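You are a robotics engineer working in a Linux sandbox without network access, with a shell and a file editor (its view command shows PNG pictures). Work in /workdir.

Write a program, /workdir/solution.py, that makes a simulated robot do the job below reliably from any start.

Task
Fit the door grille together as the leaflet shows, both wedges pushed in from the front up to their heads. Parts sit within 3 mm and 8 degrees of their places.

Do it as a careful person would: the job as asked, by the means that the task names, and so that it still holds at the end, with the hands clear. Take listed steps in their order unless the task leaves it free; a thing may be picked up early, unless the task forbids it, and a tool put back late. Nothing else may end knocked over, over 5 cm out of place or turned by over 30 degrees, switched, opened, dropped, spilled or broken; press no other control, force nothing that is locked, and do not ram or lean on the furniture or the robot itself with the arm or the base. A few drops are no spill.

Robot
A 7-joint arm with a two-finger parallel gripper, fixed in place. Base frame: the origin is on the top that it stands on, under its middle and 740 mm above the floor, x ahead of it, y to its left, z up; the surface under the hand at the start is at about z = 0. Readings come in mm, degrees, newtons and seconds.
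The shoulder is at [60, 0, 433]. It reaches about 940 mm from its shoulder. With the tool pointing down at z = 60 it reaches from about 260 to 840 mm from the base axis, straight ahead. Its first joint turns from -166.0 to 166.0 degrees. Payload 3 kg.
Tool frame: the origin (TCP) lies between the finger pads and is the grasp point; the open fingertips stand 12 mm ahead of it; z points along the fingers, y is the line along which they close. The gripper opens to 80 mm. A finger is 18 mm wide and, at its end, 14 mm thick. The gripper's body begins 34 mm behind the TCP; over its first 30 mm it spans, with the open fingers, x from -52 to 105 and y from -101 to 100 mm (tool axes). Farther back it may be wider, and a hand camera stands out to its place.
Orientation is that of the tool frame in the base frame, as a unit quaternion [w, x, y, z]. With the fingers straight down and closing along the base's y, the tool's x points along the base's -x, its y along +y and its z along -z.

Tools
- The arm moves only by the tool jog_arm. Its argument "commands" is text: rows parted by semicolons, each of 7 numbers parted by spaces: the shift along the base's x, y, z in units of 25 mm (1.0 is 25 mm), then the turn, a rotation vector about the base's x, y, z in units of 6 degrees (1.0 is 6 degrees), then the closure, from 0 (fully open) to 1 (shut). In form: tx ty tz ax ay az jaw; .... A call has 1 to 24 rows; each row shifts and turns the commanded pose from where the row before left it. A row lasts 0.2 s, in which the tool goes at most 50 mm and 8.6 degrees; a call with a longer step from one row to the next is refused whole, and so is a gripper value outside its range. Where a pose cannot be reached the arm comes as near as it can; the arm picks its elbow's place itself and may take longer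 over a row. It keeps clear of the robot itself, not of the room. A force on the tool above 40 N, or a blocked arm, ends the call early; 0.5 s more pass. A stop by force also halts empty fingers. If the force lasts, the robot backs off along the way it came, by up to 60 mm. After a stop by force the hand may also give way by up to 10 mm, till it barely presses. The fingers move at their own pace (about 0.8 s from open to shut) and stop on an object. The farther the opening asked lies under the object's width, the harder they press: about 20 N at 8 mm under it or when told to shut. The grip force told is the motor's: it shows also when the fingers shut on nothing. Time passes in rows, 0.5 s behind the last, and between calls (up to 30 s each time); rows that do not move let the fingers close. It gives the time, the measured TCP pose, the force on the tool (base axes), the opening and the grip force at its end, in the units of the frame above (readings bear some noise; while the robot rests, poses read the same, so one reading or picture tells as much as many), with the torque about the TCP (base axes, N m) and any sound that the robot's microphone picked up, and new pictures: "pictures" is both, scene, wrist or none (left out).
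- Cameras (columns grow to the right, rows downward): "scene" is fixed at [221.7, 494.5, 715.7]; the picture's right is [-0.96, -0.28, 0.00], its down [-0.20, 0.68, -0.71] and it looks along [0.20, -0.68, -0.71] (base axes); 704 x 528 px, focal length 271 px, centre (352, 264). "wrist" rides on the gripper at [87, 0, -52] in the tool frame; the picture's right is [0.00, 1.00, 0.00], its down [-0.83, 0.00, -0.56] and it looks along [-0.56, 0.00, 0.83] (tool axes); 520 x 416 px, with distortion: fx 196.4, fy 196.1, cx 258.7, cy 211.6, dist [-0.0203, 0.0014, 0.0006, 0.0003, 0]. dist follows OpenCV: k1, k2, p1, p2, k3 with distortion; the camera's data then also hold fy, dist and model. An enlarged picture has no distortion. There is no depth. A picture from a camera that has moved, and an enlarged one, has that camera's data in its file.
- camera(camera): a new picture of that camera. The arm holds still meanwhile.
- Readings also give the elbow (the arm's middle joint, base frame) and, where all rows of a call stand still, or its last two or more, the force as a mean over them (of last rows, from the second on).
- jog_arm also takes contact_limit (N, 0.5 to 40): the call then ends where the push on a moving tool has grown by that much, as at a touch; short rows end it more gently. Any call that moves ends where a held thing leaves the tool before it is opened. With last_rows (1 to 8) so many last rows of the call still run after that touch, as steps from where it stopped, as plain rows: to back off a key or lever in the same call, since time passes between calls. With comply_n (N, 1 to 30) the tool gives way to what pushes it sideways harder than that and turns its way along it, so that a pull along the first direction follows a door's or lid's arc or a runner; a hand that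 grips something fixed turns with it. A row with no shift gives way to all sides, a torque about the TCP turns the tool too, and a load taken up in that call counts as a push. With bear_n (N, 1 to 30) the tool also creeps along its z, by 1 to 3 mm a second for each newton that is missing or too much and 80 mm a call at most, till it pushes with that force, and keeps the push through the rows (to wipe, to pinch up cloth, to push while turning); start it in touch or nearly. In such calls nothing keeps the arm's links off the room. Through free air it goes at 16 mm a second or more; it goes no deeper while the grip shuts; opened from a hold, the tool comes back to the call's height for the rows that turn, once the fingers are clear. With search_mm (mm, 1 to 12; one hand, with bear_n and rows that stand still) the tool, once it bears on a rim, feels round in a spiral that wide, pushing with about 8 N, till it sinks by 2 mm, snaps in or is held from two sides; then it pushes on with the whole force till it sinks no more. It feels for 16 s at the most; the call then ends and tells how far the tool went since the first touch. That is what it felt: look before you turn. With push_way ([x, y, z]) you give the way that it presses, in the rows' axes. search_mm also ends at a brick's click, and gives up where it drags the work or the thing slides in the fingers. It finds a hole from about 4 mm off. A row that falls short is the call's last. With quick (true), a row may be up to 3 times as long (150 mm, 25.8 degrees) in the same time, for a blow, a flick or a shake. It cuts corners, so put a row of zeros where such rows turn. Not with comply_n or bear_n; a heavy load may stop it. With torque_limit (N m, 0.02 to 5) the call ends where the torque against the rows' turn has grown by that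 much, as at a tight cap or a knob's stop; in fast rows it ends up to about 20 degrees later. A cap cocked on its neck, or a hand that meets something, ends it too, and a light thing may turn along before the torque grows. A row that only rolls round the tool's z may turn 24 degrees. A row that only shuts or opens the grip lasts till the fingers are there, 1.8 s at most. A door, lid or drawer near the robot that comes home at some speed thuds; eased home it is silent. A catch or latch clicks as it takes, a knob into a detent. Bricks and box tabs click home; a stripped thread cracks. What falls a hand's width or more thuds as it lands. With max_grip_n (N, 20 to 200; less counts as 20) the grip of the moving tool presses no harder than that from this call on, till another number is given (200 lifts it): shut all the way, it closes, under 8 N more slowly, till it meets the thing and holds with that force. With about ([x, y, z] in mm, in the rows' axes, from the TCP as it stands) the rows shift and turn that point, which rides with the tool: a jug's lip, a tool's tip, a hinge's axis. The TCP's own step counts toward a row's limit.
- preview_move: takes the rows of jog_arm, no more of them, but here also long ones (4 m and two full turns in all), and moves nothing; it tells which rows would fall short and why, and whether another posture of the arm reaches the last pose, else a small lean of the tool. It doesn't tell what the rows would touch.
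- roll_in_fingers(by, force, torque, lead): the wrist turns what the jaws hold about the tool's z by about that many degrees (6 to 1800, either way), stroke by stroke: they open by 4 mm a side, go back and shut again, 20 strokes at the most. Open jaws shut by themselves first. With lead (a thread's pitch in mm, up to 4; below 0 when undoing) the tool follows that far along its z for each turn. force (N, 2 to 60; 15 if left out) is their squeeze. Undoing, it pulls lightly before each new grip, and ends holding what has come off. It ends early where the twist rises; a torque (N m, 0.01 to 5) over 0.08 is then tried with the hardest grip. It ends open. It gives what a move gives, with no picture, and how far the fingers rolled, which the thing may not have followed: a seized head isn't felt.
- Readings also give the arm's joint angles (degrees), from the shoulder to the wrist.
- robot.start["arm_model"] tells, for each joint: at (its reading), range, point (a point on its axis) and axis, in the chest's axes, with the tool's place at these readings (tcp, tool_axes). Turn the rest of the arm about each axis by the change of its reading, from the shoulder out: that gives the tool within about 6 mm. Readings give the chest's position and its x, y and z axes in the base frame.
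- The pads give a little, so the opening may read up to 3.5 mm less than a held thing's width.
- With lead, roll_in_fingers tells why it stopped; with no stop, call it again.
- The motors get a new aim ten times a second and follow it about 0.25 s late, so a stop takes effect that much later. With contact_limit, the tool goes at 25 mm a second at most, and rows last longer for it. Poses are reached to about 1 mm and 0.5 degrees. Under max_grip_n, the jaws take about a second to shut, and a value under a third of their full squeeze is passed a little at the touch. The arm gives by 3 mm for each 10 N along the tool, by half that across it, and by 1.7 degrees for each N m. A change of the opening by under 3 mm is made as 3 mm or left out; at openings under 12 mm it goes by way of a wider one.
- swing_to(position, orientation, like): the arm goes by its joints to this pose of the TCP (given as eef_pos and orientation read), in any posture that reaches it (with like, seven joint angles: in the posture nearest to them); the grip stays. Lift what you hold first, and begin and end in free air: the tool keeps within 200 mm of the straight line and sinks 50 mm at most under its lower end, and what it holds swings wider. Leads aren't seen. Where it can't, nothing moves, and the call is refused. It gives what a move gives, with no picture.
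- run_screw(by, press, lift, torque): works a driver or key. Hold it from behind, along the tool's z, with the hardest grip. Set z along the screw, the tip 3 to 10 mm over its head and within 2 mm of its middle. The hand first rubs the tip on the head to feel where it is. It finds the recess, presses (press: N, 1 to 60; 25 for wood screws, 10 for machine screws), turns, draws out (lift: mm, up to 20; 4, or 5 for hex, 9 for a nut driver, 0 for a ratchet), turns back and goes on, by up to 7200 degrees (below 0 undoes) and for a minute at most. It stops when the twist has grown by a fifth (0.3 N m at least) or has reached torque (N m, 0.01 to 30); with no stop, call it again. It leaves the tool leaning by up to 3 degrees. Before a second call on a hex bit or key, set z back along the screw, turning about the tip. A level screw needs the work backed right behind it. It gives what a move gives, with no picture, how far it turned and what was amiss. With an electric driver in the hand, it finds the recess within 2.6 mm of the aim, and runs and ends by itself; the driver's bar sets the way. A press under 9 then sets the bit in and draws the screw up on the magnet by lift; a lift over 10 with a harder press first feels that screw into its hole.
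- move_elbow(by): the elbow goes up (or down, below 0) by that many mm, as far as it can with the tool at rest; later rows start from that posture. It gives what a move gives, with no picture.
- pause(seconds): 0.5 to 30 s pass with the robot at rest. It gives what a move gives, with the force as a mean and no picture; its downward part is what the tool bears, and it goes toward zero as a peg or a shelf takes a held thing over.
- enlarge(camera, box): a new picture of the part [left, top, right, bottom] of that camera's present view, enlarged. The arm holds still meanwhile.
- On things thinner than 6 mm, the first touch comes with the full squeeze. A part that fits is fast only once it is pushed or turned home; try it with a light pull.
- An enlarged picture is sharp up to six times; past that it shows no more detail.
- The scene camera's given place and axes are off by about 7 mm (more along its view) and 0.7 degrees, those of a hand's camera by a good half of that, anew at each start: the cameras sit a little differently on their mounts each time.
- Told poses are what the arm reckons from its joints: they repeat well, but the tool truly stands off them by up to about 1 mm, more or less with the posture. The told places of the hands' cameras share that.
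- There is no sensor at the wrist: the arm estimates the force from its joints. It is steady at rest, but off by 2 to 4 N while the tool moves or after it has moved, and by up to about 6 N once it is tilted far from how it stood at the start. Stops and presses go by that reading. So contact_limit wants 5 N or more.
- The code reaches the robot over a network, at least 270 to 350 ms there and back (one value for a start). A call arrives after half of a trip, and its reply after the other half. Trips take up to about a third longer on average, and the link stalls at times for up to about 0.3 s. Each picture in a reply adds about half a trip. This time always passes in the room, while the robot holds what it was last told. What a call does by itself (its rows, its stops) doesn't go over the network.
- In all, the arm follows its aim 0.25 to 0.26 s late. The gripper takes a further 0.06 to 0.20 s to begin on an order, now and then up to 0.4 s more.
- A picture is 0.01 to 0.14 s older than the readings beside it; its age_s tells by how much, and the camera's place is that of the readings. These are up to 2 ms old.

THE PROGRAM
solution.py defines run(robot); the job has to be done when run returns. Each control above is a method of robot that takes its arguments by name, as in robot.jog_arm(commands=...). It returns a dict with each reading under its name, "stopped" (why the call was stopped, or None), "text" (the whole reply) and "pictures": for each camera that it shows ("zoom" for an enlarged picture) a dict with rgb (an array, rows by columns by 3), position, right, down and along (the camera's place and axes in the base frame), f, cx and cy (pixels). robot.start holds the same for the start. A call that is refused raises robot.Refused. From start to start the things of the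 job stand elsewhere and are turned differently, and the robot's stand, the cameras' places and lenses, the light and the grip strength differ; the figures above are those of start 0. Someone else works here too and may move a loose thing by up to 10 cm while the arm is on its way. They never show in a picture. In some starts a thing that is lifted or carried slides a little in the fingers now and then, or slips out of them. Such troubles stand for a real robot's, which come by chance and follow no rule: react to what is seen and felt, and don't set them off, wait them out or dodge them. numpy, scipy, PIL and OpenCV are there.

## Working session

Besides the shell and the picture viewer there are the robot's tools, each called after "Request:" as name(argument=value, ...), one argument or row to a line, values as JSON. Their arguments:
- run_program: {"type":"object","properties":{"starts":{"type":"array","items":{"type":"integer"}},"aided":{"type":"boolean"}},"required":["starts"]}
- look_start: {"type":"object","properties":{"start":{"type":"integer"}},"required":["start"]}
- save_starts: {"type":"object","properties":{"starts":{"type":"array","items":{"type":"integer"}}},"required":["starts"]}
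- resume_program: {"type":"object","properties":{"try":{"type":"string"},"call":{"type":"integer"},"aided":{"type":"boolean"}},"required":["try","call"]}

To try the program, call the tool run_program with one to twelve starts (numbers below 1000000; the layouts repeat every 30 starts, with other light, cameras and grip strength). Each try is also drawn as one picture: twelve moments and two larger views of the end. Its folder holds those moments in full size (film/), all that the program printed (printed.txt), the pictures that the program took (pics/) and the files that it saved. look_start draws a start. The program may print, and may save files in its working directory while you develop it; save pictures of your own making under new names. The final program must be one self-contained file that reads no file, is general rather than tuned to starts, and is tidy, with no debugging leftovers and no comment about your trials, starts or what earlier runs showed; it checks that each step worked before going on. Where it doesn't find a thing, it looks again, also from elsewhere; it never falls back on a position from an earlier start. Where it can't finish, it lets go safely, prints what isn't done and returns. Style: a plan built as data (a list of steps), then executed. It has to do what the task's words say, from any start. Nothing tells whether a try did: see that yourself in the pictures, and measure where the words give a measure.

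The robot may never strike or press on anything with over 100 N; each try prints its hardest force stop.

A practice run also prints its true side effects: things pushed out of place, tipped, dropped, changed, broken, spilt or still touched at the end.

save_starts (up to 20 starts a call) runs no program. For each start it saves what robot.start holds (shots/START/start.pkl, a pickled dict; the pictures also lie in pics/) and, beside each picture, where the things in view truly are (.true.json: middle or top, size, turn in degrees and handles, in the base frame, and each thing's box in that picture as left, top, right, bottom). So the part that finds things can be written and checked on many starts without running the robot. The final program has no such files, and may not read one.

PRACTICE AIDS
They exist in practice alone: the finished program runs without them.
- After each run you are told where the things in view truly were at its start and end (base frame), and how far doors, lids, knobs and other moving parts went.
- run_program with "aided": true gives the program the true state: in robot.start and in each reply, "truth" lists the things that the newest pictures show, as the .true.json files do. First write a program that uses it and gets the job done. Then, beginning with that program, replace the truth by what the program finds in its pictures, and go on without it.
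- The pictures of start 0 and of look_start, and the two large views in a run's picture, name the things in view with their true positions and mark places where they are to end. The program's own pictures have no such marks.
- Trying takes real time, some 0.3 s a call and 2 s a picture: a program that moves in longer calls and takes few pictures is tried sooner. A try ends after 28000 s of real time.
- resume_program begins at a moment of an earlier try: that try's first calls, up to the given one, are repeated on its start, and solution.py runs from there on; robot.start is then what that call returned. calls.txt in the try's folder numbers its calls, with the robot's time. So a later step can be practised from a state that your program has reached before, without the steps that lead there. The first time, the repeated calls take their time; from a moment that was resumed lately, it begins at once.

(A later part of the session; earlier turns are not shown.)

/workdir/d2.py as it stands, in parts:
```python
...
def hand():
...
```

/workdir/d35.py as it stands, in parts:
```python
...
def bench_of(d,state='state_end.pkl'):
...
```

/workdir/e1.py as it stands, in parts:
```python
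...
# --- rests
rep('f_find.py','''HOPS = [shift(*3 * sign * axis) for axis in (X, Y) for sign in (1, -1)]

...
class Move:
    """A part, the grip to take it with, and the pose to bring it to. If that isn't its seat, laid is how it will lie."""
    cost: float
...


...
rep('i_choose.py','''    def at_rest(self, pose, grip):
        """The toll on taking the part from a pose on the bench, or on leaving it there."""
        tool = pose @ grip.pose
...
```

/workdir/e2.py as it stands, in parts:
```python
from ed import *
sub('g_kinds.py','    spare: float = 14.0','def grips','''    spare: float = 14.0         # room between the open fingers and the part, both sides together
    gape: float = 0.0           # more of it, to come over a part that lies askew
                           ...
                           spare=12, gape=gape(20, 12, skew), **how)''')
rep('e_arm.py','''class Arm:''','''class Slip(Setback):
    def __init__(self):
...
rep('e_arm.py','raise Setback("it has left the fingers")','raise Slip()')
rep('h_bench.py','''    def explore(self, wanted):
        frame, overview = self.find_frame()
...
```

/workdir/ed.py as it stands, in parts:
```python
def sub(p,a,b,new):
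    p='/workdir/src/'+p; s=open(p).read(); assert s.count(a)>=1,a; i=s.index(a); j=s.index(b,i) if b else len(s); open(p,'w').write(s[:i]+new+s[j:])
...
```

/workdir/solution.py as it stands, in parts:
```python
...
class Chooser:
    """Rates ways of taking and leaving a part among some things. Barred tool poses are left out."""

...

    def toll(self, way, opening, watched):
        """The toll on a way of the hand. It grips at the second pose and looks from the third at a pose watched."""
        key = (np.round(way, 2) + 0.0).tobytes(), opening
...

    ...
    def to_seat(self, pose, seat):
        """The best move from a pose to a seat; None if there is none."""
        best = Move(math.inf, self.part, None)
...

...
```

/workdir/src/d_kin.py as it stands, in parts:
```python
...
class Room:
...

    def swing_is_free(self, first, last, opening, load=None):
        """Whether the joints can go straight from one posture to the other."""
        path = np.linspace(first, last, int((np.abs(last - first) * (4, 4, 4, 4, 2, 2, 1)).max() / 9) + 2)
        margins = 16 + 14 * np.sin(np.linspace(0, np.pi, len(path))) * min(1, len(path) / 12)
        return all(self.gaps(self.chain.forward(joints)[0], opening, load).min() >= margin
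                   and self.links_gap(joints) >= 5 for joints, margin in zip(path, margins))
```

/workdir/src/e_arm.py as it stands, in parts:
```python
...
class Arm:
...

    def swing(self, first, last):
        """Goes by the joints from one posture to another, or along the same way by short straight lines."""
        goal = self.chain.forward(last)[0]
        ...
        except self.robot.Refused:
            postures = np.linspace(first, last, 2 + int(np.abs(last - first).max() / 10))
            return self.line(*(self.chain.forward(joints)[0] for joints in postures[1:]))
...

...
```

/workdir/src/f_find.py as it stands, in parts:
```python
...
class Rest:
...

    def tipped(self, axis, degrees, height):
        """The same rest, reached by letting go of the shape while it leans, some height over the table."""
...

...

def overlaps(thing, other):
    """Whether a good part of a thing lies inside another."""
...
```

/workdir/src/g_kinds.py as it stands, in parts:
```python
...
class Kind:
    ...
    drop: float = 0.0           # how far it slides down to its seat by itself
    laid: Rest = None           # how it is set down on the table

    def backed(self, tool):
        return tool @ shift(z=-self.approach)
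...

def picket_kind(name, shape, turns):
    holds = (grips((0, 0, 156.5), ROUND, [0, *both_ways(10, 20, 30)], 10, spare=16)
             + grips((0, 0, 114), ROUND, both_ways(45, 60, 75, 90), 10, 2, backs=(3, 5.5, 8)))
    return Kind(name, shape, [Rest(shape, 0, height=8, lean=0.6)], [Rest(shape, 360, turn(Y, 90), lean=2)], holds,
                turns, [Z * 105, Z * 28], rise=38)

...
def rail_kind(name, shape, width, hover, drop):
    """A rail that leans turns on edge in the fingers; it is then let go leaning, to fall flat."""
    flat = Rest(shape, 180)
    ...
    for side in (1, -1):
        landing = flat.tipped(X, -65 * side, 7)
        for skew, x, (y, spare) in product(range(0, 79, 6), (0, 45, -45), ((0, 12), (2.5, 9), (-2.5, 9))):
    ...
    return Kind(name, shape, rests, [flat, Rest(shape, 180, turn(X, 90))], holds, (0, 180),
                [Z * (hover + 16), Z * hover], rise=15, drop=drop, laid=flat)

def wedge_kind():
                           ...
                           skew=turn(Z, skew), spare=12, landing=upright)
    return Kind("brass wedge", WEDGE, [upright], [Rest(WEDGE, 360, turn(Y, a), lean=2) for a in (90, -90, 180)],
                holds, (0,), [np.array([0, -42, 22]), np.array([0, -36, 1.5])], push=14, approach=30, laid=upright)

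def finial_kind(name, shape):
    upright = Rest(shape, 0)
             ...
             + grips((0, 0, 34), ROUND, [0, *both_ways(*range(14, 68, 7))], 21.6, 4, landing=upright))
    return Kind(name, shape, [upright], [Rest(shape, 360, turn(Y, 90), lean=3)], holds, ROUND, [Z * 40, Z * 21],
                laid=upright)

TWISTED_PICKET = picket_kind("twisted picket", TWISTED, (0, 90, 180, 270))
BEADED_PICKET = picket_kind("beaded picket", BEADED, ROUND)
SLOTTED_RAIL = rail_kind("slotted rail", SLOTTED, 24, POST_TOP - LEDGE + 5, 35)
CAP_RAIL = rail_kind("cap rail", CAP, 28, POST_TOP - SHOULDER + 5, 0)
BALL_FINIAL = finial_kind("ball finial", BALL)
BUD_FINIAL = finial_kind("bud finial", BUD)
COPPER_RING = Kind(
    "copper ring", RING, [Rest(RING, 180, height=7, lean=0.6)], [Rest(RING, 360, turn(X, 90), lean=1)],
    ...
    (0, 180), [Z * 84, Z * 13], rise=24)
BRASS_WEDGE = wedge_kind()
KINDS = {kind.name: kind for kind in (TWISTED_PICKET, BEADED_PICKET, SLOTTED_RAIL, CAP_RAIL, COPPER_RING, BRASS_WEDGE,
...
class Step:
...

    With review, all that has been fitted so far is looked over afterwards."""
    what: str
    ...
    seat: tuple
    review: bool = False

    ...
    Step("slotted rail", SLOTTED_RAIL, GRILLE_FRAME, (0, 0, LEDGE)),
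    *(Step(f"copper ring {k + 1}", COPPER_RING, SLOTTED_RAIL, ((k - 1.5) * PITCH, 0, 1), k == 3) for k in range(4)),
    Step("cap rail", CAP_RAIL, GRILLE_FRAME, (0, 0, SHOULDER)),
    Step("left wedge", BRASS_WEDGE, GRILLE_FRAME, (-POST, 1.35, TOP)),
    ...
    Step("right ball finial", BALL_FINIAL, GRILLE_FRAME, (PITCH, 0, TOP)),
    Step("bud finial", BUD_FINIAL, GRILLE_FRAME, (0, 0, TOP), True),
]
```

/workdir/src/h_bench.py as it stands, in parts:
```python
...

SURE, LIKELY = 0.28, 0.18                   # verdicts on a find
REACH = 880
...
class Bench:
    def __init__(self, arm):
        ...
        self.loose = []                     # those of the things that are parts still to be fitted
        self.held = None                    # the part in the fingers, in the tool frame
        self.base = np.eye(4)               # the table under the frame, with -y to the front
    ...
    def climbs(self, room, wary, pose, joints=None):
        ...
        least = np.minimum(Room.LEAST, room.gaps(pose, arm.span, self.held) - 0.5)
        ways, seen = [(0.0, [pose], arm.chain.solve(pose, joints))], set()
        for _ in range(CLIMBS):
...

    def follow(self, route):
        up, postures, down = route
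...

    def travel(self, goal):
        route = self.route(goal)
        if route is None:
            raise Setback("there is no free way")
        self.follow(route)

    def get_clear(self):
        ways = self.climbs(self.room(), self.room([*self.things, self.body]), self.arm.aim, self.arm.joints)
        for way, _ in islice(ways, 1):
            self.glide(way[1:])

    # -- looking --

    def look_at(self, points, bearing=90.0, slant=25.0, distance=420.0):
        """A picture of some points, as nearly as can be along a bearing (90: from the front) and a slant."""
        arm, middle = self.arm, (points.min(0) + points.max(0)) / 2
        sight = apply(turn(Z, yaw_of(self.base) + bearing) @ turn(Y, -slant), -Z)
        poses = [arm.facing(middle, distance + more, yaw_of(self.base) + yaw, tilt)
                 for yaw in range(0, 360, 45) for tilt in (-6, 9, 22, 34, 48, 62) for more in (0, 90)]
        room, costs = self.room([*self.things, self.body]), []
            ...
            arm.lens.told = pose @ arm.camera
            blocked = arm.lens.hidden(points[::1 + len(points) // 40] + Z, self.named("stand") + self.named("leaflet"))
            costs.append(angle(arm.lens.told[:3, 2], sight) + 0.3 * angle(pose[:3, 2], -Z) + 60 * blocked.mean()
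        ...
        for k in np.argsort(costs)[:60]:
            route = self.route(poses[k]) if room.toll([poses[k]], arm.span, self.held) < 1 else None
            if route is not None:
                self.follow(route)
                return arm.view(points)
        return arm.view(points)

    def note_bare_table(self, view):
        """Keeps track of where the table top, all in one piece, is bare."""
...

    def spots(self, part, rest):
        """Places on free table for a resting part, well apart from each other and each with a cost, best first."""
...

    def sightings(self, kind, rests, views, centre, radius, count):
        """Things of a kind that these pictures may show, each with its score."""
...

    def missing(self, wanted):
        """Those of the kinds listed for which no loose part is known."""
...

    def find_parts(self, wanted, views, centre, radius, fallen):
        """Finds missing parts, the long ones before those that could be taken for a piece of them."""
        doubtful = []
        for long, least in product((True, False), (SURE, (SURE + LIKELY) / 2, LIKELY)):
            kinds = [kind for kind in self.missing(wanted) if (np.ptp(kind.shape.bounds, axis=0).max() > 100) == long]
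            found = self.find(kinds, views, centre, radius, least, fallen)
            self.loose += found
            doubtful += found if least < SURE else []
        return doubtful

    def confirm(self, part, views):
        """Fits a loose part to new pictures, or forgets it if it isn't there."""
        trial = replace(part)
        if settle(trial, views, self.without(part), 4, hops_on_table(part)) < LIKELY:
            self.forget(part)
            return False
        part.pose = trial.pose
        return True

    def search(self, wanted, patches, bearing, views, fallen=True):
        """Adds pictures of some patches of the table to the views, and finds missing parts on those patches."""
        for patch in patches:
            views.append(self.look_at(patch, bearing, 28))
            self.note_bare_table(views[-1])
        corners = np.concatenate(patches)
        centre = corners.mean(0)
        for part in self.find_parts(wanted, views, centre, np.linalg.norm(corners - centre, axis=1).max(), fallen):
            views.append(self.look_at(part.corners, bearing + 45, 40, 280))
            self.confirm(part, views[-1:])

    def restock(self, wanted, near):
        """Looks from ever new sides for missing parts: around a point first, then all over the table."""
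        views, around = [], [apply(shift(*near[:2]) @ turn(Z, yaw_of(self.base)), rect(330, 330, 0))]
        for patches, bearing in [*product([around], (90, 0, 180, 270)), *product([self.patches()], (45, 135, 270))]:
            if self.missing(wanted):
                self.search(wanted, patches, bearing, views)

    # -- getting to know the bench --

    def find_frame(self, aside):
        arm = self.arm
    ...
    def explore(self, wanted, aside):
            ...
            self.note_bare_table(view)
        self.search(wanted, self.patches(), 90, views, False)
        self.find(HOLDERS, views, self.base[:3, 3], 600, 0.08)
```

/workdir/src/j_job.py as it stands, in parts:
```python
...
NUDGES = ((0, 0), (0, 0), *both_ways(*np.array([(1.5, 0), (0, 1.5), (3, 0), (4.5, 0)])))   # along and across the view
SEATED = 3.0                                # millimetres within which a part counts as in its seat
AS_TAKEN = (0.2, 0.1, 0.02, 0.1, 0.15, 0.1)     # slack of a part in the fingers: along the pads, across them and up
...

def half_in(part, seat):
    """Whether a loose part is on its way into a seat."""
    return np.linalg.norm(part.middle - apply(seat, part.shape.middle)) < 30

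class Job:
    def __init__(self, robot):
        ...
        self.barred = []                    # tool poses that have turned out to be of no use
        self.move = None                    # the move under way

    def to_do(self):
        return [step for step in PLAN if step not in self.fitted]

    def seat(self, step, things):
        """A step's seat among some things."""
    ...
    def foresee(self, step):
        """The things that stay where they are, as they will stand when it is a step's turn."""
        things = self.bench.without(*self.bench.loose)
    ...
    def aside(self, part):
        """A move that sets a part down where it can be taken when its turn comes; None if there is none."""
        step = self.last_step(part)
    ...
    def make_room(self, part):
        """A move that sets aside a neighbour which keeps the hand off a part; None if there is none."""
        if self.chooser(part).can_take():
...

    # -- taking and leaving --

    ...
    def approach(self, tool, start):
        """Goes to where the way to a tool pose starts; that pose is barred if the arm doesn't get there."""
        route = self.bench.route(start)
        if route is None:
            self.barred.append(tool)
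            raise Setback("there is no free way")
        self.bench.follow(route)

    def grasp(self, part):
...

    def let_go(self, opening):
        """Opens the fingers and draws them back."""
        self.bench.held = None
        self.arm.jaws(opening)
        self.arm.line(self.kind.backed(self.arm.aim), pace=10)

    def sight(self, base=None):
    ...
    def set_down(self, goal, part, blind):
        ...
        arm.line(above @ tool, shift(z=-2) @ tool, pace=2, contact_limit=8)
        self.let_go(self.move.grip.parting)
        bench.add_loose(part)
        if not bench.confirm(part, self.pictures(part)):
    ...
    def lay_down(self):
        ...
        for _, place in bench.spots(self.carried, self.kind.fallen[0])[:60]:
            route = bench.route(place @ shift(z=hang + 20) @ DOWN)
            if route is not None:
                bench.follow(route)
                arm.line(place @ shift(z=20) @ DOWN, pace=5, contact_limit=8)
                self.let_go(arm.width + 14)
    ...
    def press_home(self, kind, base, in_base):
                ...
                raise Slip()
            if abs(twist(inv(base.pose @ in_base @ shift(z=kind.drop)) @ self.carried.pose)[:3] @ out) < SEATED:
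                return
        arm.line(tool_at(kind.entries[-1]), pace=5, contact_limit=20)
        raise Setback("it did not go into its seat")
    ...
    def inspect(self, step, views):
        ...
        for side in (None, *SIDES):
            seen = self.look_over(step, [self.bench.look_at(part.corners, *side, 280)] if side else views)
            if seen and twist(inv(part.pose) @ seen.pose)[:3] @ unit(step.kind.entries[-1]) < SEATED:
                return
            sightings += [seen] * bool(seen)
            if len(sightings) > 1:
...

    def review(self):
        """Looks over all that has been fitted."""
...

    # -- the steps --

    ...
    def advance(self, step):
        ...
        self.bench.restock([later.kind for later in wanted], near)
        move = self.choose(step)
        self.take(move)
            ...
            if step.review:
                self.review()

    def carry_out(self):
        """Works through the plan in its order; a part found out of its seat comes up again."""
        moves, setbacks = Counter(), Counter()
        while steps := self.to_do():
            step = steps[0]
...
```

```bash
cd /workdir; cat > e3.py <<'E'
from ed import *
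# ---- A: swings start from the posture the arm really has
rep('h_bench.py','''        ways, seen = [(0.0, [pose], arm.chain.solve(pose, joints))], set()''','''        ways, seen = [(0.0, [pose], arm.chain.solve(pose) if joints is None else joints)], set()''')
sub('h_bench.py','    def follow(self, route)','    def get_clear','''    def travel(self, goal):
        """Goes to a pose; tells whether there was a way. The route is made anew if the arm's posture drifts off it."""
        arm = self.arm
        for _ in range(8):
            route = self.route(goal)
            if route is None:
                break
            up, postures, down = route
            went = self.glide(up)
            if went and postures:
                if not self.room([*self.things, self.body]).swing_is_free(arm.joints, postures[1], arm.span, self.held, 4):
                    continue
                went = all(arm.swing(joints) for joints in postures[1:]) and self.glide(down)
            if not went:
                raise Setback("the arm was stopped on its way")
            return True
        return False

''')
rep('d_kin.py','def swing_is_free(self, first, last, opening, load=None):','def swing_is_free(self, first, last, opening, load=None, leeway=0):')
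rep('d_kin.py','margins = 16 + 14','margins = 16 - leeway + 14')
rep('d_kin.py','self.links_gap(joints) >= 5 for','self.links_gap(joints) >= 5 - leeway for')
rep('e_arm.py','''    def swing(self, first, last):
        """Goes by the joints from one posture to another, or along the same way by short straight lines."""''','''    def swing(self, last):
        """Goes by the joints to a posture, or along the same way by short straight lines."""''')
rep('e_arm.py','np.linspace(first, last, 2 + int(np.abs(last - first).max() / 10))','np.linspace(self.joints, last, 2 + int(np.abs(last - self.joints).max() / 10))')
rep('h_bench.py','''            route = self.route(poses[k]) if room.toll([poses[k]], arm.span, self.held) < 1 else None
            if route is not None:
                self.follow(route)
                return arm.view(points)
''','''            if room.toll([poses[k]], arm.span, self.held) < 1 and self.travel(poses[k]):
                break
''')
rep('j_job.py','''        route = self.bench.route(start)
        if route is None:
            self.barred.append(tool)
            raise Setback("there is no free way")
        self.bench.follow(route)
''','''        if not self.bench.travel(start):
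            self.barred.append(tool)
            raise Setback("there is no free way")
''')
rep('j_job.py','''            route = bench.route(place @ shift(z=hang + 20) @ DOWN)
            if route is not None:
                bench.follow(route)
''','''            if bench.travel(place @ shift(z=hang + 20) @ DOWN):
''')
# ---- B: toppling
rep('j_job.py','''        self.let_go(self.move.grip.parting)
        bench.add_loose(part)''','''        fall = (part.middle - apply(goal, part.shape.middle)) * (1, 1, 0)
        self.let_go(self.move.grip.parting, 1.25 * fall if np.linalg.norm(fall) > 12 else None)
        bench.add_loose(part)''')
rep('j_job.py','''    def let_go(self, opening):
        """Opens the fingers and draws them back."""
        self.bench.held = None
        self.arm.jaws(opening)
        self.arm.line(self.kind.backed(self.arm.aim), pace=10)
''','''    def let_go(self, opening, sweep=None):
        """Opens the fingers and draws them back. With a sweep, their tips first push the part over."""
        arm, self.bench.held = self.arm, None
        arm.jaws(opening)
        if sweep is not None:
            arm.line(shift(z=12) @ arm.aim, shift(*sweep + 12 * Z) @ arm.aim, pace=4, contact_limit=10)
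        arm.line(self.kind.backed(arm.aim), pace=10)
''')
rep('g_kinds.py','flat.tipped(X, -65 * side, 7)','flat.tipped(X, -89 * side)')
rep('g_kinds.py','it is then let go leaning, to fall flat','it is then stood on the table and pushed over')
rep('f_find.py','def tipped(self, axis, degrees, height):','def tipped(self, axis, degrees, height=0.0):')
# ---- D: checks
rep('j_job.py','''SEATED = 3.0                                # millimetres within which a part counts as in its seat''','''ARRIVED, SEATED = 5.0, 2.5                  # millimetres from its seat at which a part is let go, and is passed''')
rep('j_job.py','@ out) < SEATED:\n                return\n        arm.line','@ out) < ARRIVED:\n                return\n        arm.line')
rep('j_job.py','sightings += [seen] * bool(seen)','sightings += [seen] if seen and side else []')
sub('j_job.py','    def review(self)','    # -- the steps','''    def review(self, kinds):
        """Looks over all fitted parts of some kinds."""
        steps = [step for step in self.fitted if step.kind in kinds]
        corners = np.concatenate([self.fitted[step].corners for step in steps])
        views = [self.bench.look_at(corners, *side, 260) for side in SIDES[1:3]]
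        for step in steps:
            self.inspect(step, views)

''')
rep('j_job.py','self.review()','self.review(step.review)')
rep('g_kinds.py','With review, all that has been fitted so far is looked over afterwards.','review lists the kinds of parts to look over once more afterwards.')
rep('g_kinds.py','review: bool = False','review: tuple = ()')
rep('g_kinds.py','''    *(Step(f"copper ring {k + 1}", COPPER_RING, SLOTTED_RAIL, ((k - 1.5) * PITCH, 0, 1), k == 3) for k in range(4)),
''','''    Step("first ring", COPPER_RING, SLOTTED_RAIL, (-1.5 * PITCH, 0, 1)),
    Step("second ring", COPPER_RING, SLOTTED_RAIL, (-0.5 * PITCH, 0, 1)),
    Step("third ring", COPPER_RING, SLOTTED_RAIL, (0.5 * PITCH, 0, 1)),
    Step("fourth ring", COPPER_RING, SLOTTED_RAIL, (1.5 * PITCH, 0, 1), review=(SLOTTED_RAIL, COPPER_RING)),
''')
rep('g_kinds.py','(0, 0, TOP), True),','(0, 0, TOP), review=(CAP_RAIL, BRASS_WEDGE, BALL_FINIAL, BUD_FINIAL)),')
# ---- E: grips for fallen parts
sub('g_kinds.py','    return Kind("brass wedge"','def finial_kind','''    sides = {side: Rest(WEDGE, 360, turn(Y, -90 * side), lean=2) for side in (1, -1)}
    for side, yaw in product((1, -1), (0, 180)):
        camera_low = (side > 0) == (yaw == 0)
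        holds += grips((7.2 * side, 0, 4.5), [yaw], [66 if camera_low else -40], 50, 3, spare=10,
                       landing=upright.tipped(Y, -14 * side, 8))
    holds += grips((0, -15, 7.5), (90, 270), [180], 12, 3, spare=12, landing=sides[1].tipped(Y, -89))
    holds += grips((0, -13.5, 8), (0, 180), [0], 12, 3, turn(X, 90) @ turn(Y, 180) @ turn(Z, 90), spare=12,
                   landing=Rest(WEDGE, 360, turn(Y, -90), lean=2).tipped(X, 89))
    fallen = [*sides.values(), Rest(WEDGE, 360, turn(Y, 180), lean=2), Rest(WEDGE, 360, turn(X, 90), lean=1)]
    return Kind("brass wedge", WEDGE, [upright], fallen, holds, (0,),
                [np.array([0, -42, 22]), np.array([0, -36, 1.5])], push=14, approach=30, laid=upright)


def ring_kind():
    """A ring that lies flat is taken by its wall, with one finger inside."""
    holds = (grips((0, 0, 43.5), (0, 180), [0, *both_ways(6)], 8.2, spare=16)
             + grips((0, 0, 46), (0, 180), both_ways(11, 16), 8.2, 1, spare=16))
    for side, bearing in product((1, -1), (0, *both_ways(15, 30))):
        wall = shift(z=25.8) @ turn(Y, bearing) @ shift(0, -5.6 * side, 14.9) @ turn(X, 90 * side)
        holds += grips(np.zeros(3), (0, 180), [0], 7.5, 3 + abs(bearing) / 15, wall, spare=8)
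    flat = [Rest(RING, 360, turn(X, 90), lean=1)]
    return Kind("copper ring", RING, [Rest(RING, 180, height=7, lean=0.6)], flat, holds, (0, 180), [Z * 84, Z * 13],
                rise=24)


''')
sub('g_kinds.py','COPPER_RING = Kind(','BRASS_WEDGE =','COPPER_RING = ring_kind()\n')
E
python e3.py; cat > d43.py <<'E'
from dev import *
# check that the tumbling grips are above the table when taken and when let go
for kind in (BRASS_WEDGE,COPPER_RING,SLOTTED_RAIL,BEADED_PICKET,TWISTED_PICKET,BALL_FINIAL,BUD_FINIAL):
  room=Room(None,np.full((1,3),9999.),[(0,0,1,0)])
  for k,rest in enumerate(kind.fallen):
    ok=[g for g in kind.grips if room.gaps(rest.pose@g.pose,g.opening)[:2].min()>=0.5 and (rest.pose@g.pose)[2,2]<-0.3]
    print(kind.name,k,rest.pose[2,:3].round(),len(ok))
    for g in sorted(ok,key=lambda g:g.cost)[:3 if kind in(BRASS_WEDGE,) else 2]:
        t=rest.pose@g.pose; s=f'    c{g.cost:.1f} z{t[:3,2].round(2)} y{t[:3,1].round(1)} gaps{room.gaps(t,g.opening)[:2].round(1)}'
        if g.landing: t=g.landing.release@g.settled; s+=f' -> z{t[:3,2].round(2)} y{t[:3,1].round(1)} gaps{room.gaps(t,g.parting)[:2].round(1)} fall{(apply(g.landing.pose,kind.shape.middle)-apply(g.landing.release,kind.shape.middle)).round()}'
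        print(s)
E
python d43.py
```

```text
brass wedge 0 [1. 0. 0.] 2
    c5.0 z[ 0.77  0.   -0.64] y[-0. -1. -0.] gaps[0.8 5.1] -> z[-0.44  0.   -0.9 ] y[-0. -1. -0.] gaps[4.  4.7] fall[ 2.  0. -9.]
    c6.3 z[ 0.41  0.   -0.91] y[0. 1. 0.] gaps[1.8 6.5] -> z[-0.79  0.   -0.62] y[0. 1. 0.] gaps[3.2 4.9] fall[ 2.  0. -9.]
brass wedge 1 [-1.  0.  0.] 2
    c5.0 z[-0.77  0.   -0.64] y[0. 1. 0.] gaps[0.8 5.1] -> z[ 0.44  0.   -0.9 ] y[0. 1. 0.] gaps[4.  4.7] fall[-2.  0. -9.]
    c6.3 z[-0.41 -0.   -0.91] y[-0. -1.  0.] gaps[1.8 6.5] -> z[ 0.79 -0.   -0.62] y[-0. -1.  0.] gaps[3.2 4.9] fall[-2.  0. -9.]
brass wedge 2 [-0.  0. -1.] 2
    c12.0 z[ 0. -0. -1.] y[1. 0. 0.] gaps[ 3. 40.] -> z[-0.02 -0.   -1.  ] y[ 1.  0. -0.] gaps[ 2.6 40. ] fall[15.  0. -4.]
    c12.0 z[ 0.  0. -1.] y[-1. -0. -0.] gaps[ 3. 40.] -> z[-0.02  0.   -1.  ] y[-1. -0.  0.] gaps[ 2.6 40. ] fall[15.  0. -4.]
brass wedge 3 [0. 1. 0.] 50
    c3.0 z[-0. -0. -1.] y[ 1. -0. -0.] gaps[ 3. 40.] -> z[-0.   -0.02 -1.  ] y[-0. -1.  0.] gaps[ 2.6 40. ] fall[  0.  31. -19.]
    c3.0 z[-0. -0. -1.] y[-1.  0.  0.] gaps[ 3. 40.] -> z[-0.   -0.02 -1.  ] y[ 0.  1. -0.] gaps[ 2.6 40. ] fall[  0.  31. -19.]
    c7.8 z[-0.    0.81 -0.59] y[ 1. -0. -0.] gaps[20.7 19.8] -> z[-0.   -0.59 -0.81] y[ 1. -0.  0.] gaps[  1.4 -17.8] fall[0. 0. 0.]
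copper ring 0 [0. 1. 0.] 10
    c3.0 z[ 0.  0. -1.] y[0. 1. 0.] gaps[ 1.9 40. ]
    c3.0 z[ 0.  0. -1.] y[-0. -1.  0.] gaps[ 1.9 40. ]
slotted rail 0 [0. 0. 1.] 6
    c1.0 z[ 0.  0. -1.] y[0. 1. 0.] gaps[ 1.3 40. ]
    c1.0 z[ 0.  0. -1.] y[-0. -1.  0.] gaps[ 1.3 40. ]
slotted rail 1 [0. 1. 0.] 36
    c3.3 z[ 0.  0. -1.] y[0. 1. 0.] gaps[ 4.5 40. ] -> z[ 0.   -0.02 -1.  ] y[ 0.  1. -0.] gaps[ 4.1 40. ] fall[ 0. 16. -8.]
    c3.3 z[ 0.  0. -1.] y[-0. -1.  0.] gaps[ 4.5 40. ] -> z[ 0.   -0.02 -1.  ] y[-0. -1.  0.] gaps[ 4.1 40. ] fall[ 0. 16. -8.]
beaded picket 0 [-1.  0.  0.] 29
    c6.0 z[-0.5   0.   -0.87] y[0. 1. 0.] gaps[ 1.2 30.3]
    c6.1 z[-0.71  0.   -0.71] y[0. 1. 0.] gaps[ 2.  12.6]
twisted picket 0 [-1.  0.  0.] 11
    c7.5 z[ 0.  0. -1.] y[0. 1. 0.] gaps[ 1.5 40. ]
    c7.5 z[ 0. -0. -1.] y[-0. -1.  0.] gaps[ 1.5 40. ]
ball finial 0 [-1.  0.  0.] 16
    c4.4 z[-0.71  0.   -0.71] y[0. 1. 0.] gaps[ 0.9 11.5]
    c5.1 z[-0.26  0.   -0.97] y[0. 1. 0.] gaps[ 1.2 40. ]
bud finial 0 [-1.  0.  0.] 13
    c5.2 z[-0.5   0.   -0.87] y[0. 1. 0.] gaps[ 0.7 29.8]
    c5.2 z[-0.71  0.   -0.71] y[0. 1. 0.] gaps[ 1.4 12. ]
```

```bash
cd /workdir; cat > src/i_choose.py <<'E'


# ---------------------------------------------------------------------------
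# Choosing a part, a grip and a place to set something down
# ---------------------------------------------------------------------------

@dataclass(eq=False)
class Move:
    """A part, the grip to take it with, and the pose to bring it to. If that isn't its seat, laid is how it will lie."""
    cost: float
    part: Thing
    grip: Grip
    goal: np.ndarray = None
    laid: Thing = None


def cheapest(moves):
    return min(filter(None, moves), key=lambda move: move.cost, default=None)


def half_in(part, seat):
    """Whether a loose part is on its way into a seat."""
    return np.linalg.norm(part.middle - apply(seat, part.shape.middle)) < 30


def odd_grips(part):
    """Makeshift grips that close level across a part however it lies, to carry it as it is."""
    kind = KINDS[part.name]
    rest = max(filter(None, (kind.laid, *kind.fallen)), key=lambda rest: rest.pose[2, :3] @ part.pose[2, :3])
    off = part.pose @ inv(rest.pose)
    landing = rest.tipped(twist(turn(Z, -yaw_of(off)) @ off)[3:], 1)
    points = apply(part.pose, np.r_[part.shape.skin[:, 0], part.shape.corners])
    length = np.ptp(points[:, :2], axis=0).max()
    for yaw, tilt, along, up in product(ROUND, (0, -22, 22, 36, 48), (0, *both_ways(length / 5)), (0, 3, 7)):
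        tool = shift(*part.middle + up * Z) @ turn(Z, yaw_of(off) + yaw) @ shift(along) @ turn(Y, tilt) @ DOWN
        x, y, z = apply(shift(z=3.5) @ inv(tool), points).T
        passed, padded = (np.abs(x) < 11) & (z < 15), (np.abs(x) < 8) & (z > -6) & (z < 10)
        if padded.sum() < 10 or np.ptp(y[passed]) > 60 or z.min() < -30:
            continue
        width, ends = np.ptp(y[padded]), np.array([y[padded].min(), y[padded].max()])
        touches = [np.c_[x, z][padded & (np.abs(y - end) < 0.7)].mean(0) for end in ends]
        askew, beyond = np.linalg.norm(touches[0] - touches[1]) / width, 2 * np.abs(y[passed] - ends.mean()).max() - width
        if askew < 0.5 and beyond < 12:
            pose = inv(part.pose) @ tool @ shift(0, ends.mean(), -3.5)
            yield Grip(pose, pose, width, 5 + 10 * askew + beyond / 2 + up / 3 + abs(tilt) / 20 + abs(along) / 15, 10,
                       beyond, landing)


class Chooser:
    """Rates ways of taking and leaving a part among some things. Barred tool poses are left out."""

    def __init__(self, bench, things, part, grips, barred):
        self.arm, self.things = bench.arm, [thing for thing in things if thing is not part]
        self.room = bench.room(self.things)
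        self.part, self.kind, self.barred, self.known = part, KINDS[part.name], barred, {}
        self.grips = sorted(grips, key=lambda grip: grip.cost)

    def toll(self, way, opening, watched):
        """The toll on a way of the hand. It grips at the second pose and looks from the third at a pose watched."""
        key = (np.round(way, 2) + 0.0).tobytes(), opening
        if key not in self.known:
            barred = any((apart(way[1], other) < (8, 12)).all() for other in self.barred)
            self.known[key] = math.inf if barred else self.room.toll(way, opening)
            if self.known[key] < math.inf:
                self.arm.lens.told = way[2] @ self.arm.camera
                skin = self.kind.shape.skin[::1 + len(self.kind.shape.skin) // 60, 0]
                self.known[key] += 8 * self.arm.lens.hidden(apply(watched, skin), self.things).mean()
        return self.known[key]

    def at_rest(self, pose, grip, leaving=False):
        """The toll on taking the part from a pose on the bench, or on leaving it there."""
        tool, opening = (pose @ grip.settled, grip.parting) if leaving else (pose @ grip.pose, grip.opening)
        if tool[2, 2] > 0.3:
            return math.inf
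        return self.toll([shift(z=self.kind.rise) @ tool, tool, self.kind.backed(tool)], opening, pose)

    def at_seat(self, seat, grip):
        poses = [seat @ shift(*offset) for offset in (Z * self.kind.drop, *self.kind.entries[::-1])]
        way = [pose @ grip.pose for pose in poses]
        return self.toll([self.kind.backed(way[0]), *way], grip.opening, poses[1])

    def takes(self, pose):
        """The moves that take the part up from a pose, plain grips first."""
        return (Move(cost, self.part, grip) for grip in self.grips
                if (cost := grip.cost + self.at_rest(pose, grip)) < math.inf)

    def can_take(self):
        return any(self.takes(self.part.pose))

    def to_seat(self, pose, seat):
        """The best move from a pose to a seat; None if there is none."""
        best = Move(math.inf, self.part, None)
        goals = sorted((apart(pose, seat @ turn(Z, yaw))[1] / 120, yaw) for yaw in self.kind.turns)
        for grip in self.grips:
            if grip.cost < best.cost and not grip.landing:
                taken = grip.cost + self.at_rest(pose, grip)
                for cost, yaw in goals:
                    goal = seat @ turn(Z, yaw)
                    if taken + cost < best.cost and (total := taken + cost + self.at_seat(goal, grip)) < best.cost:
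                        best = Move(total, self.part, grip, goal)
        return best if best.grip else None

    def to_spot(self, spots, onward):
        """A good move to a spot. For a rest, spots lists (cost, place); onward tells what it costs to go on from there."""
        takes = [take for take in self.takes(self.part.pose) if take.grip.landing or self.kind.laid]
        moves = []
        for take in sorted(takes, key=lambda take: take.cost)[:3]:
            rest = take.grip.landing or self.kind.laid
            options = (replace(take, cost=take.cost + cost + toll + onward(place @ rest.pose),
                               goal=place @ rest.release, laid=rest.thing(self.kind.name, place))
                       for cost, place in spots(rest)
                       if (toll := self.at_rest(place @ rest.release, take.grip, True)) < math.inf)
            moves += islice((move for move in options if move.cost < math.inf), 8)
        return cheapest(moves)


class Planner:
    """Finds the next move for the first of the steps still to do, with odd grips if need be."""

    def __init__(self, bench, steps, barred, odd):
        self.bench, self.steps, self.barred, self.odd = bench, steps, barred, odd

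    def chooser(self, part, things, as_it_lies=True):
        grips = [*KINDS[part.name].grips, *(odd_grips(part) if self.odd and as_it_lies else ())]
        return Chooser(self.bench, things, part, grips, self.barred)

    def last_step(self, part):
        return [step for step in self.steps if step.kind.name == part.name][-1]

    def foresee(self, step):
        """The things that stay where they are, as they will stand when it is a step's turn."""
        things = self.bench.without(*self.bench.loose)
        for earlier in self.steps[:self.steps.index(step)]:
            things.append(Thing(earlier.kind.name, earlier.kind.shape, earlier.seat_among(things)))
        return things

    def aside(self, part):
        """A move that sets a part down where it can be taken when its turn comes; None if there is none."""
        step = self.last_step(part)
        things = self.foresee(step)
        later, seat = self.chooser(part, [*things, *self.bench.loose], False), step.seat_among(things)

        def onward(pose):
            if move := later.to_seat(pose, seat):
                return move.cost
            turning_over = cheapest(take for take in later.takes(pose) if pose[2, 2] < 0.9 and step.kind.laid)
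            return 30 + turning_over.cost if turning_over else math.inf

        return self.chooser(part, self.bench.things).to_spot(cache(lambda rest: self.bench.spots(part, rest)), onward)

    def make_room(self, part):
        """A move that sets aside a neighbour which keeps the hand off a part; None if there is none."""
        if self.chooser(part, self.bench.things).can_take():
            return None
        near = [other for other in self.bench.loose if other is not part and KINDS[other.name].laid
                and np.linalg.norm(other.cloud - part.middle, axis=1).min() < 160]
        near.sort(key=lambda other: np.linalg.norm(other.middle - part.middle))
        for group in (*([other] for other in near), near):
            if self.chooser(part, self.bench.without(*group)).can_take():
                if move := next(filter(None, map(self.aside, group)), None):
                    return move
        return None

    def next_move(self):
        """A move that makes way, or else one to the step's seat; None if there is neither."""
        step, things = self.steps[0], self.bench.things
        for part in self.bench.loose:
            later = self.last_step(part)
            if later.kind is not step.kind and not self.chooser(part, self.foresee(later)).can_take():
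                if move := self.aside(part) or self.make_room(part):
                    return move
        seat = step.seat_among(things)
        parts = [part for part in self.bench.loose if part.name == step.kind.name]
        parts = [part for part in parts if half_in(part, seat)] or parts
        return (cheapest(self.chooser(part, things, False).to_seat(part.pose, seat) for part in parts)
                or cheapest(map(self.aside, parts)) or cheapest(map(self.make_room, parts)))
E
cat > e4.py <<'E'
from ed import *
sub('j_job.py','def half_in','class Job','')
sub('j_job.py','    def seat(self','    # -- taking','''    def choose(self):
        """The next move. If there is none, the parts in question are measured anew."""
        steps = self.to_do()
        for odd in (False, True):
            if move := Planner(self.bench, steps, self.barred, odd).next_move():
                return move
        self.barred.clear()
        for part in [part for part in self.bench.loose if part.name == steps[0].kind.name]:
            self.bench.examine(part, random.uniform(0, 360))
        raise Setback("there is no way to take it")

''')
rep('j_job.py','self.choose(step)','self.choose()')
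rep('j_job.py','1.25 * fall if','20 * unit(fall) if')
rep('g_kinds.py','''    review: tuple = ()
''','''    review: tuple = ()

    def seat_among(self, things):
        return next(thing for thing in things if thing.name == self.onto.name).pose @ shift(*self.seat)
''')
rep('g_kinds.py','def picket_kind(name, shape, turns):','def picket_kind(name, shape, turns, lying):')
rep('g_kinds.py','[Rest(shape, 360, turn(Y, 90), lean=2)], holds,\n                turns','[Rest(shape, 360, turn(Y, lying), lean=0.6)], holds,\n                turns')
rep('g_kinds.py','(0, 90, 180, 270))','(0, 90, 180, 270), 90)')
rep('g_kinds.py','BEADED, ROUND)','BEADED, ROUND, 93.6)')
rep('g_kinds.py','def finial_kind(name, shape):','def finial_kind(name, shape, lying):')
rep('g_kinds.py','[Rest(shape, 360, turn(Y, 90), lean=3)]','[Rest(shape, 360, turn(Y, lying), lean=0.6)]')
rep('g_kinds.py','"ball finial", BALL)','"ball finial", BALL, 87.6)')
rep('g_kinds.py','"bud finial", BUD)','"bud finial", BUD, 90)')
rep('g_kinds.py','turn(Y, -90 * side), lean=2)','turn(Y, -90 * side))')
rep('g_kinds.py','landing=Rest(WEDGE, 360, turn(Y, -90), lean=2).tipped(X, 89))','landing=sides[1].tipped(X, 89))')
rep('g_kinds.py','Rest(WEDGE, 360, turn(Y, 180), lean=2), Rest(WEDGE, 360, turn(X, 90), lean=1)]','Rest(WEDGE, 360, turn(Y, 180)), Rest(WEDGE, 360, turn(X, 90))]')
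rep('g_kinds.py','[Rest(RING, 360, turn(X, 90), lean=1)]','[Rest(RING, 360, turn(X, 90), lean=0.6)]')
E
python e4.py; cat > p2.py <<'E'
# offline planning for fallen parts: p2.py kindindex layouts...
from p1 import *
def at_step(s,k,rng):
    J=job_of(s); b=J.bench; src=None
    for i,step in enumerate(PLAN[:k+1]):
        p=[p for p in b.loose if p.name==step.kind.name][0]; b.forget(p); src=p
        if i<k: t=Thing(p.name,p.shape,step.seat_among(b.things)); b.things.append(t); J.fitted[step]=t
    b.bare=(abs((loc:=apply(inv(b.base),b.cells))[...,0])<420)&(loc[...,1]>-270)&(loc[...,1]<250)&(cKDTree(b.room().cloud*(1,1,0)).query(b.cells)[0]>8)
    for p in list(b.loose):
        if p.name=='slotted rail': b.forget(p); b.loose=b.loose
    return J,src,PLAN[k]
def drop(J,src,step,rng):
    b=J.bench; seat=step.seat_among(b.things)[:3,3]
    while 1:
        rest=step.kind.fallen[0 if rng.random()<.7 else rng.integers(len(step.kind.fallen))]; f=rng.random()
        t=rest.thing(src.name,shift(*((src.middle*f+seat*(1-f))[:2]+rng.normal(0,35,2)))@turn(Z,rng.uniform(0,360)))
        if b.room().tree.query(t.cloud)[0].min()>3.5 and not any(overlaps(t,o) for o in b.things): b.add_loose(t); return t
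def sim(J,step):
    b=J.bench; arm=J.arm; o=[]; arm.aim=shift(*apply(b.base,(0,-100,380)))@DOWN; arm.joints=arm.chain.solve(arm.aim); arm.opening=arm.width=20
    def go(pose):
        if b.route(pose) is None: o.append('NOROUTE'+('+' if b.held else '-'))
        arm.aim=pose; arm.joints=arm.chain.solve(pose)
    for _ in range(5):
        steps=[s for s in J.to_do() if any(p.name==s.kind.name for p in b.loose) or s.kind is SLOTTED_RAIL]
        for odd in (0,1):
            if m:=Planner(b,steps,[],odd).next_move(): break
        else: o.append('FAIL'); return o
        direct=m.laid is None; k=KINDS[m.part.name]; tool=m.part.pose@m.grip.pose
        go(k.backed(tool)); arm.opening=arm.width=m.grip.width; arm.aim=shift(z=k.rise)@tool; arm.joints=arm.chain.solve(arm.aim)
        b.forget(m.part); b.held=Thing(k.name,k.shape,inv(m.grip.settled))
        go(m.goal@shift(*k.entries[0])@m.grip.settled if direct else shift(z=k.rise)@m.goal@m.grip.settled); b.held=None; arm.opening=m.grip.parting
        arm.aim=k.backed(m.goal@shift(z=k.drop*direct)@m.grip.settled); arm.joints=arm.chain.solve(arm.aim)
        o.append(('' if direct else 'odd ' if odd else 'st ')+(k.name[:4]+' ')*(k is not step.kind)+gname(m))
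        if direct: return o
        b.add_loose(m.laid)
    return o+['LOOP']
if __name__=='__main__':
  for a in sys.argv[1:]:
    k,s,*seed=map(int,a.split(':')); rng=np.random.default_rng([k,s,*seed]); t0=time.time()
    J,src,step=at_step(s,k,rng)
    for p in [p for p in J.bench.loose if p.name==step.kind.name]: J.bench.loose.remove(p)
    t=drop(J,src,step,rng); where=apply(inv(J.bench.base),t.middle)[:2].round(); yaw=round(yaw_of(inv(J.bench.base)@t.pose@t.pivot))
    print(a,step.kind.name[:6],where,yaw,'; '.join(sim(J,step)),'%.0fs'%(time.time()-t0),flush=True)
E
export OMP_NUM_THREADS=1 OPENBLAS_NUM_THREADS=1; (timeout 560 python p2.py 4:0 5:2 6:3 7:5 4:8 5:9 6:12 7:14 9:0 10:3 9:5 10:8 9:12 10:14 > a.txt 2>&1 &) ; timeout 560 python p2.py 0:0 1:3 2:5 1:8 2:12 0:14 11:0 12:3 13:5 11:8 12:12 13:14 > b.txt 2>&1; sleep 5; cat a.txt b.txt | cut -c1-200
```

```text
4:0 copper [-166.  -90.] -99 odd c13.3/t90M; c5.7/t90 20s
5:2 copper [-218.  -16.] 174 odd c17.1/t90M; c6.9/t90 19s
6:3 copper [-170. -122.] 80 c6.7/t90 2s
7:5 copper [-190.  -32.] 161 odd c15.7/t90M; c7.2/t90 24s
4:8 copper [-191.  -49.] -35 odd c16.8/t90M; c7.0/t90 28s
5:9 copper [-211.  -26.] 31 FAIL 32s
6:12 copper [-159.  -79.] -150 c7.4/t90 6s
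7:14 copper [-173.  -69.] -107 c5.8/t90 4s
9:0 brass  [  38. -166.] 150 st c41.6/t90M; st c12.4/t66M; c1.4/t15 24s
10:3 brass  [134. -53.] -86 odd c56.5/t112M; st c15.0/t40M; c1.6/t15 52s
9:5 brass  [ 197. -142.] -88 odd c50.2/t75M; st c11.8/t66M; c1.6/t0 39s
10:8 brass  [180. -66.] -128 odd c58.4/t105M; st c13.3/t66M; c3.2/t15 48s
9:12 brass  [-65.  64.] -25 odd c59.6/t158M; st c50.3/t180M; st c16.1/t66M; c1.4/t15 77s
0:0 twiste [-325.  -21.] 173 c12.5/t90 6s
1:3 twiste [-173.   47.] 96 c9.9/t60 4s
2:5 beaded [-115.   60.] -12 odd c22.7/t116M; c11.1/t90 50s
1:8 twiste [-179.  107.] 29 odd c30.9/t65M; c9.4/t60 50s
2:12 beaded [-105.   44.] 0 odd c28.4/t109M; c9.8/t90 64s
0:14 twiste [-91. -64.] 171 odd c22.9/t90M; c9.4/t60 47s
11:0 ball f [-71.  61.] -127 odd c18.1/t93M; c6.3/t45 60s
12:3 ball f [194.  46.] 42 c9.8/t90 5s
13:5 bud fi [62. 67.] 92 odd c19.2/t68M; c7.7/t60 49s
11:8 ball f [  32. -193.] 124 c7.5/t60 8s
12:12 ball f [155. -96.] -47 odd c15.2/t82M; c6.8/t45 36s
13:14 bud fi [33. 88.] 16 odd c19.6/t81M; c8.9/t90 61s
```

```bash
cd /workdir; cat > e5.py <<'E'
from ed import *
sub('f_find.py','def overlaps(',None,'''def loosen(thing, views, others, score):
    """Lets a resting thing lean where several pictures show that it does; returns the verdict on it."""
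    level = inv(thing.pose) @ shift(*thing.middle) @ turn(Z, yaw_of(thing.pose @ thing.pivot))
    tilts = np.degrees(5 / np.ptp(apply(inv(level), thing.shape.corners), axis=0)[1::-1]) * 2
    trial = replace(thing, slack=(5, 5, 5, *tilts, 10), pivot=level)
    hops = [*(turn(axis) for axis in both_ways(X * tilts[0], Y * tilts[1])), shift(z=4), *hops_on_table(thing)]
    leaning = settle(trial, views, others, 3, hops)
    if leaning < 1.15 * score + 0.02 or trial.corners[:, 2].min() < -2:
        return score
    thing.pose, thing.slack = trial.pose, (5, 5, 0.1, 0.2, 0.2, 10)
    thing.pivot = inv(trial.pose) @ shift(*trial.middle) @ turn(Z, yaw_of(trial.pose @ level))
    return leaning


def overlaps(thing, other, share=0.2):
    """Whether more than a share of a thing lies inside another."""
    if np.linalg.norm(thing.middle - other.middle) > sum(np.linalg.norm(np.ptp(t.shape.bounds, axis=0)) / 2
                                                        for t in (thing, other)):
        return False
    skin = thing.shape.skin[::1 + len(thing.shape.skin) // 400]
    points = apply(inv(other.pose) @ thing.pose, skin[:, 0] - np.minimum(1.5, thing.shape.bounds[1, 1] / 2) * skin[:, 1])
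    inside = [(points @ planes[:, :3].T + planes[:, 3]).max(1) < 0 for _, planes in other.shape.pieces]
    return np.any(inside, 0).mean() > share
''')
rep('f_find.py','np.minimum(1.5, thing.shape.bounds[1, 1] / 2) * skin','1.2 * skin')
rep('h_bench.py','SURE, LIKELY = 0.28, 0.18                   # verdicts on a find','CLEAR, SURE, LIKELY = 0.4, 0.28, 0.18       # verdicts on a find')
rep('h_bench.py','''        self.held = None   ''','''        self.phantoms = []                  # sightings that a closer look did not bear out
        self.held = None   ''')
rep('h_bench.py','''distance=420.0):
        """A picture of some points, as nearly as can be along a bearing (90: from the front) and a slant."""''','''distance=420.0, screens=None):
        """A picture of some points, as nearly as can be along a bearing (90: from the front) and a slant.

        It is taken past some things that may screen them, by default the tall ones."""
        screens = screens or self.named("stand") + self.named("leaflet")''')
rep('h_bench.py','+ Z, self.named("stand") + self.named("leaflet"))','+ Z, screens)')
rep('h_bench.py','''    def note_bare_table''','''    def close_up(self, part, bearing, slant):
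        return self.look_at(part.corners, bearing, slant, 270, self.without(part))

    def note_bare_table''')
rep('j_job.py','self.bench.look_at(part.corners, *side, 280)','self.bench.close_up(part, *side)')
rep('h_bench.py','''    def spots(self''','''    def shelves(self, places):
        """The points above these places that lie on level tops of things."""
        for thing in self.things:
            for corners, _ in thing.shape.pieces:
                corners = apply(thing.pose, corners)
                top = corners[corners[:, 2] > corners[:, 2].max() - 0.8]
                if len(top) == 4 and np.ptp(top, axis=0).max() > 60:
                    sides = ConvexHull(top[:, :2]).equations
                    yield places[(places[:, :2] @ sides[:, :2].T + sides[:, 2]).max(1) < 0] + Z * top[0, 2]

    def spots(self''')
sub('h_bench.py','    def sightings(self','    def missing(self','''    def sightings(self, kind, views, centre, radius, count, fallen):
        """Things of a kind that these pictures may show, each with its score. Fallen ones may lie on or lean on others."""
        rough = []
        for rest in (*kind.rests, *((*kind.fallen, *kind.leaning) if fallen else ())):
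            places = self.places(centre, radius, rest.step)
            if fallen and not rest.height and rest not in kind.leaning:
                places = np.concatenate([places, *self.shelves(places)])
            for k, (paint, place) in enumerate(proposals(views, self.things, rest, places, yaw_of(self.base))):
                if k >= (2 * count + 3 if sum(entry[0] > SURE for entry in rough) >= count else 12 if fallen else 24):
                    break
                thing = rest.thing(kind.name, place)
                showing = [view for view in views if support(view, thing, self.things)[2] > 0.3]
                if showing and not any(overlaps(thing, other) for other in self.things + self.phantoms):
                    weight = min(paint, 1) ** 0.5
                    rough.append((weight * settle(thing, showing, self.things, 1.6 * rest.step), weight, thing, showing))
        rough.sort(key=lambda entry: -entry[0])
        for score, weight, thing, showing in rough[:count + 2]:
            if score > 0.05:
                score = settle(thing, showing, self.things, 1.5, hops_on_table(thing))
                yield weight * (loosen(thing, showing, self.things, score) if fallen and showing[1:] else score), thing

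    def find(self, wanted, views, centre, radius, least, fallen=False):
        """Adds to the things the best sightings of the kinds listed, one for each entry; returns them."""
        sightings = [(score, kind, thing) for kind in dict.fromkeys(wanted)
                     for score, thing in self.sightings(kind, views, centre, radius, wanted.count(kind), fallen)]
        wanted, found = list(wanted), []
        for score, kind, thing in sorted(sightings, key=lambda sighting: -sighting[0]):
            share = 0.2 if thing.pose[2, 2] > 0.95 else 0.07        # upright parts reach into their holders
            if score > least and kind in wanted and not any(
                    overlaps(thing, other, share) or overlaps(other, thing) for other in self.things):
                wanted.remove(kind)
                self.things.append(thing)
                found.append(thing)
                self.loose += [thing] * (kind.name in KINDS)
        return found

''')
sub('h_bench.py','    def find_parts(self','    # -- getting to know','''    def find_parts(self, wanted, views, centre, radius, fallen):
        """Finds missing parts, the long ones before those that could be taken for a piece of them.

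        Returns those that need a closer look."""
        doubtful = []
        for long, least in product((True, False), (SURE, (SURE + LIKELY) / 2, LIKELY)[::1 + fallen]):
            kinds = [kind for kind in self.missing(wanted) if bool(kind.leaning) == long]
            found = self.find(kinds, views, centre, radius, least, fallen)
            doubtful += found if fallen or least < SURE else []
        return doubtful

    def confirm(self, part, views):
        """Fits a loose part to new pictures; tells whether it is there. One that lies otherwise is taken anew."""
        self.forget(part)
        trial = replace(part)
        score = settle(trial, views, self.things, 4, hops_on_table(part))
        if score < CLEAR and self.find([KINDS[part.name]], views, part.middle, 35, max(1.2 * score, SURE), True):
            return False
        if score > LIKELY:
            part.pose = trial.pose
            self.add_loose(part)
        return score > LIKELY

    def examine(self, part, bearing):
        """Measures a loose part anew from two sides, however it lies, or forgets it if it isn't there."""
        views = [self.close_up(part, bearing + aside, 35) for aside in (-45, 45)]
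        self.forget(part)
        if not self.find([KINDS[part.name]], views, part.middle, 35, LIKELY, True):
            self.phantoms.append(part)

    def search(self, wanted, patches, bearings, views, fallen):
        """Adds pictures of some patches of the table to the views, and finds missing parts on those patches."""
        for bearing, patch in product(bearings, patches):
            views.append(self.look_at(patch, bearing, 28))
            self.note_bare_table(views[-1])
        corners = np.concatenate(patches)
        centre = corners.mean(0)
        for part in self.find_parts(wanted, views, centre, np.linalg.norm(corners - centre, axis=1).max(), fallen):
            self.examine(part, bearings[0] + 20)

    def restock(self, wanted, near):
        """Looks from ever new sides for missing parts: around a point first, then all over the table."""
        around = [apply(shift(*near[:2]) @ turn(Z, yaw_of(self.base)), rect(330, 330, 0))]
        views, self.phantoms = [], []
        for patches, bearings in ((around, (50, 130)), (around, (230, 310)), (self.patches(), (45,)),
                                  (self.patches(), (135,)), (around, (0, 180)), (self.patches(), (270,))):
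            if self.missing(wanted):
                self.search(wanted, patches, bearings, views, True)
        self.phantoms = []

''')
rep('h_bench.py','self.search(wanted, self.patches(), 90, views, False)','self.search(wanted, self.patches(), (90,), views, False)')
rep('g_kinds.py','''    laid: Rest = None           # how it is set down on the table
''','''    laid: Rest = None           # how it is set down on the table
    leaning: list = ()          # ways for a long part to lie with one end on something
''')
rep('g_kinds.py','turns, [Z * 105, Z * 28], rise=38)','turns, [Z * 105, Z * 28], rise=38,\n                leaning=[Rest(shape, 360, turn(Y, lying + a), lean=3) for a in both_ways(7, 16)])')
rep('g_kinds.py','drop=drop, laid=flat)','drop=drop, laid=flat,\n                leaning=[Rest(shape, 360, turn(Y, a), lean=3) for a in (4, 10)])')
rep('j_job.py','self.bench.examine(part, random.uniform(0, 360))','self.bench.examine(part, 90 + 70 * self.setbacks[steps[0]])')
rep('j_job.py','''        moves, setbacks = Counter(), Counter()
''','''        moves, setbacks = Counter(), self.setbacks
''')
rep('j_job.py','''        self.move = None                    # the move under way
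''','''        self.move = None                    # the move under way
        self.setbacks = Counter()           # how often each step has gone wrong
''')
rep('j_job.py','''        move = self.choose()
''','''        if not self.bench.missing([step.kind]) == []:
            self.setbacks[step] += TRIES // 2
            raise Setback("it is not to be found")
        move = self.choose()
''')
rep('j_job.py','if not self.bench.missing([step.kind]) == []:','if self.bench.missing([step.kind]):')
E
python e5.py; cat > d44.py <<'E'
from d35 import *
J,fs,view=bench_of('runs/026_start8','state268.pkl'); b=J.bench
f=[f for f in fs if os.path.basename(f).startswith(('27','28'))]; print([os.path.basename(x) for x in fs[-5:]],len(fs))
E
python d44.py; ls runs/026_start8/pics | head -5; grep -n "enlarge\|camera" runs/026_start8/calls.txt | awk '{print NR,$1}' | grep " 272"
```

```text
['988_zoom.png', '990_zoom.png', '992_zoom.png', '995_zoom.png', '997_zoom.png'] 323
000_scene.json
000_scene.png
000_wrist.json
000_wrist.png
002_wrist.json
94 272:272
```

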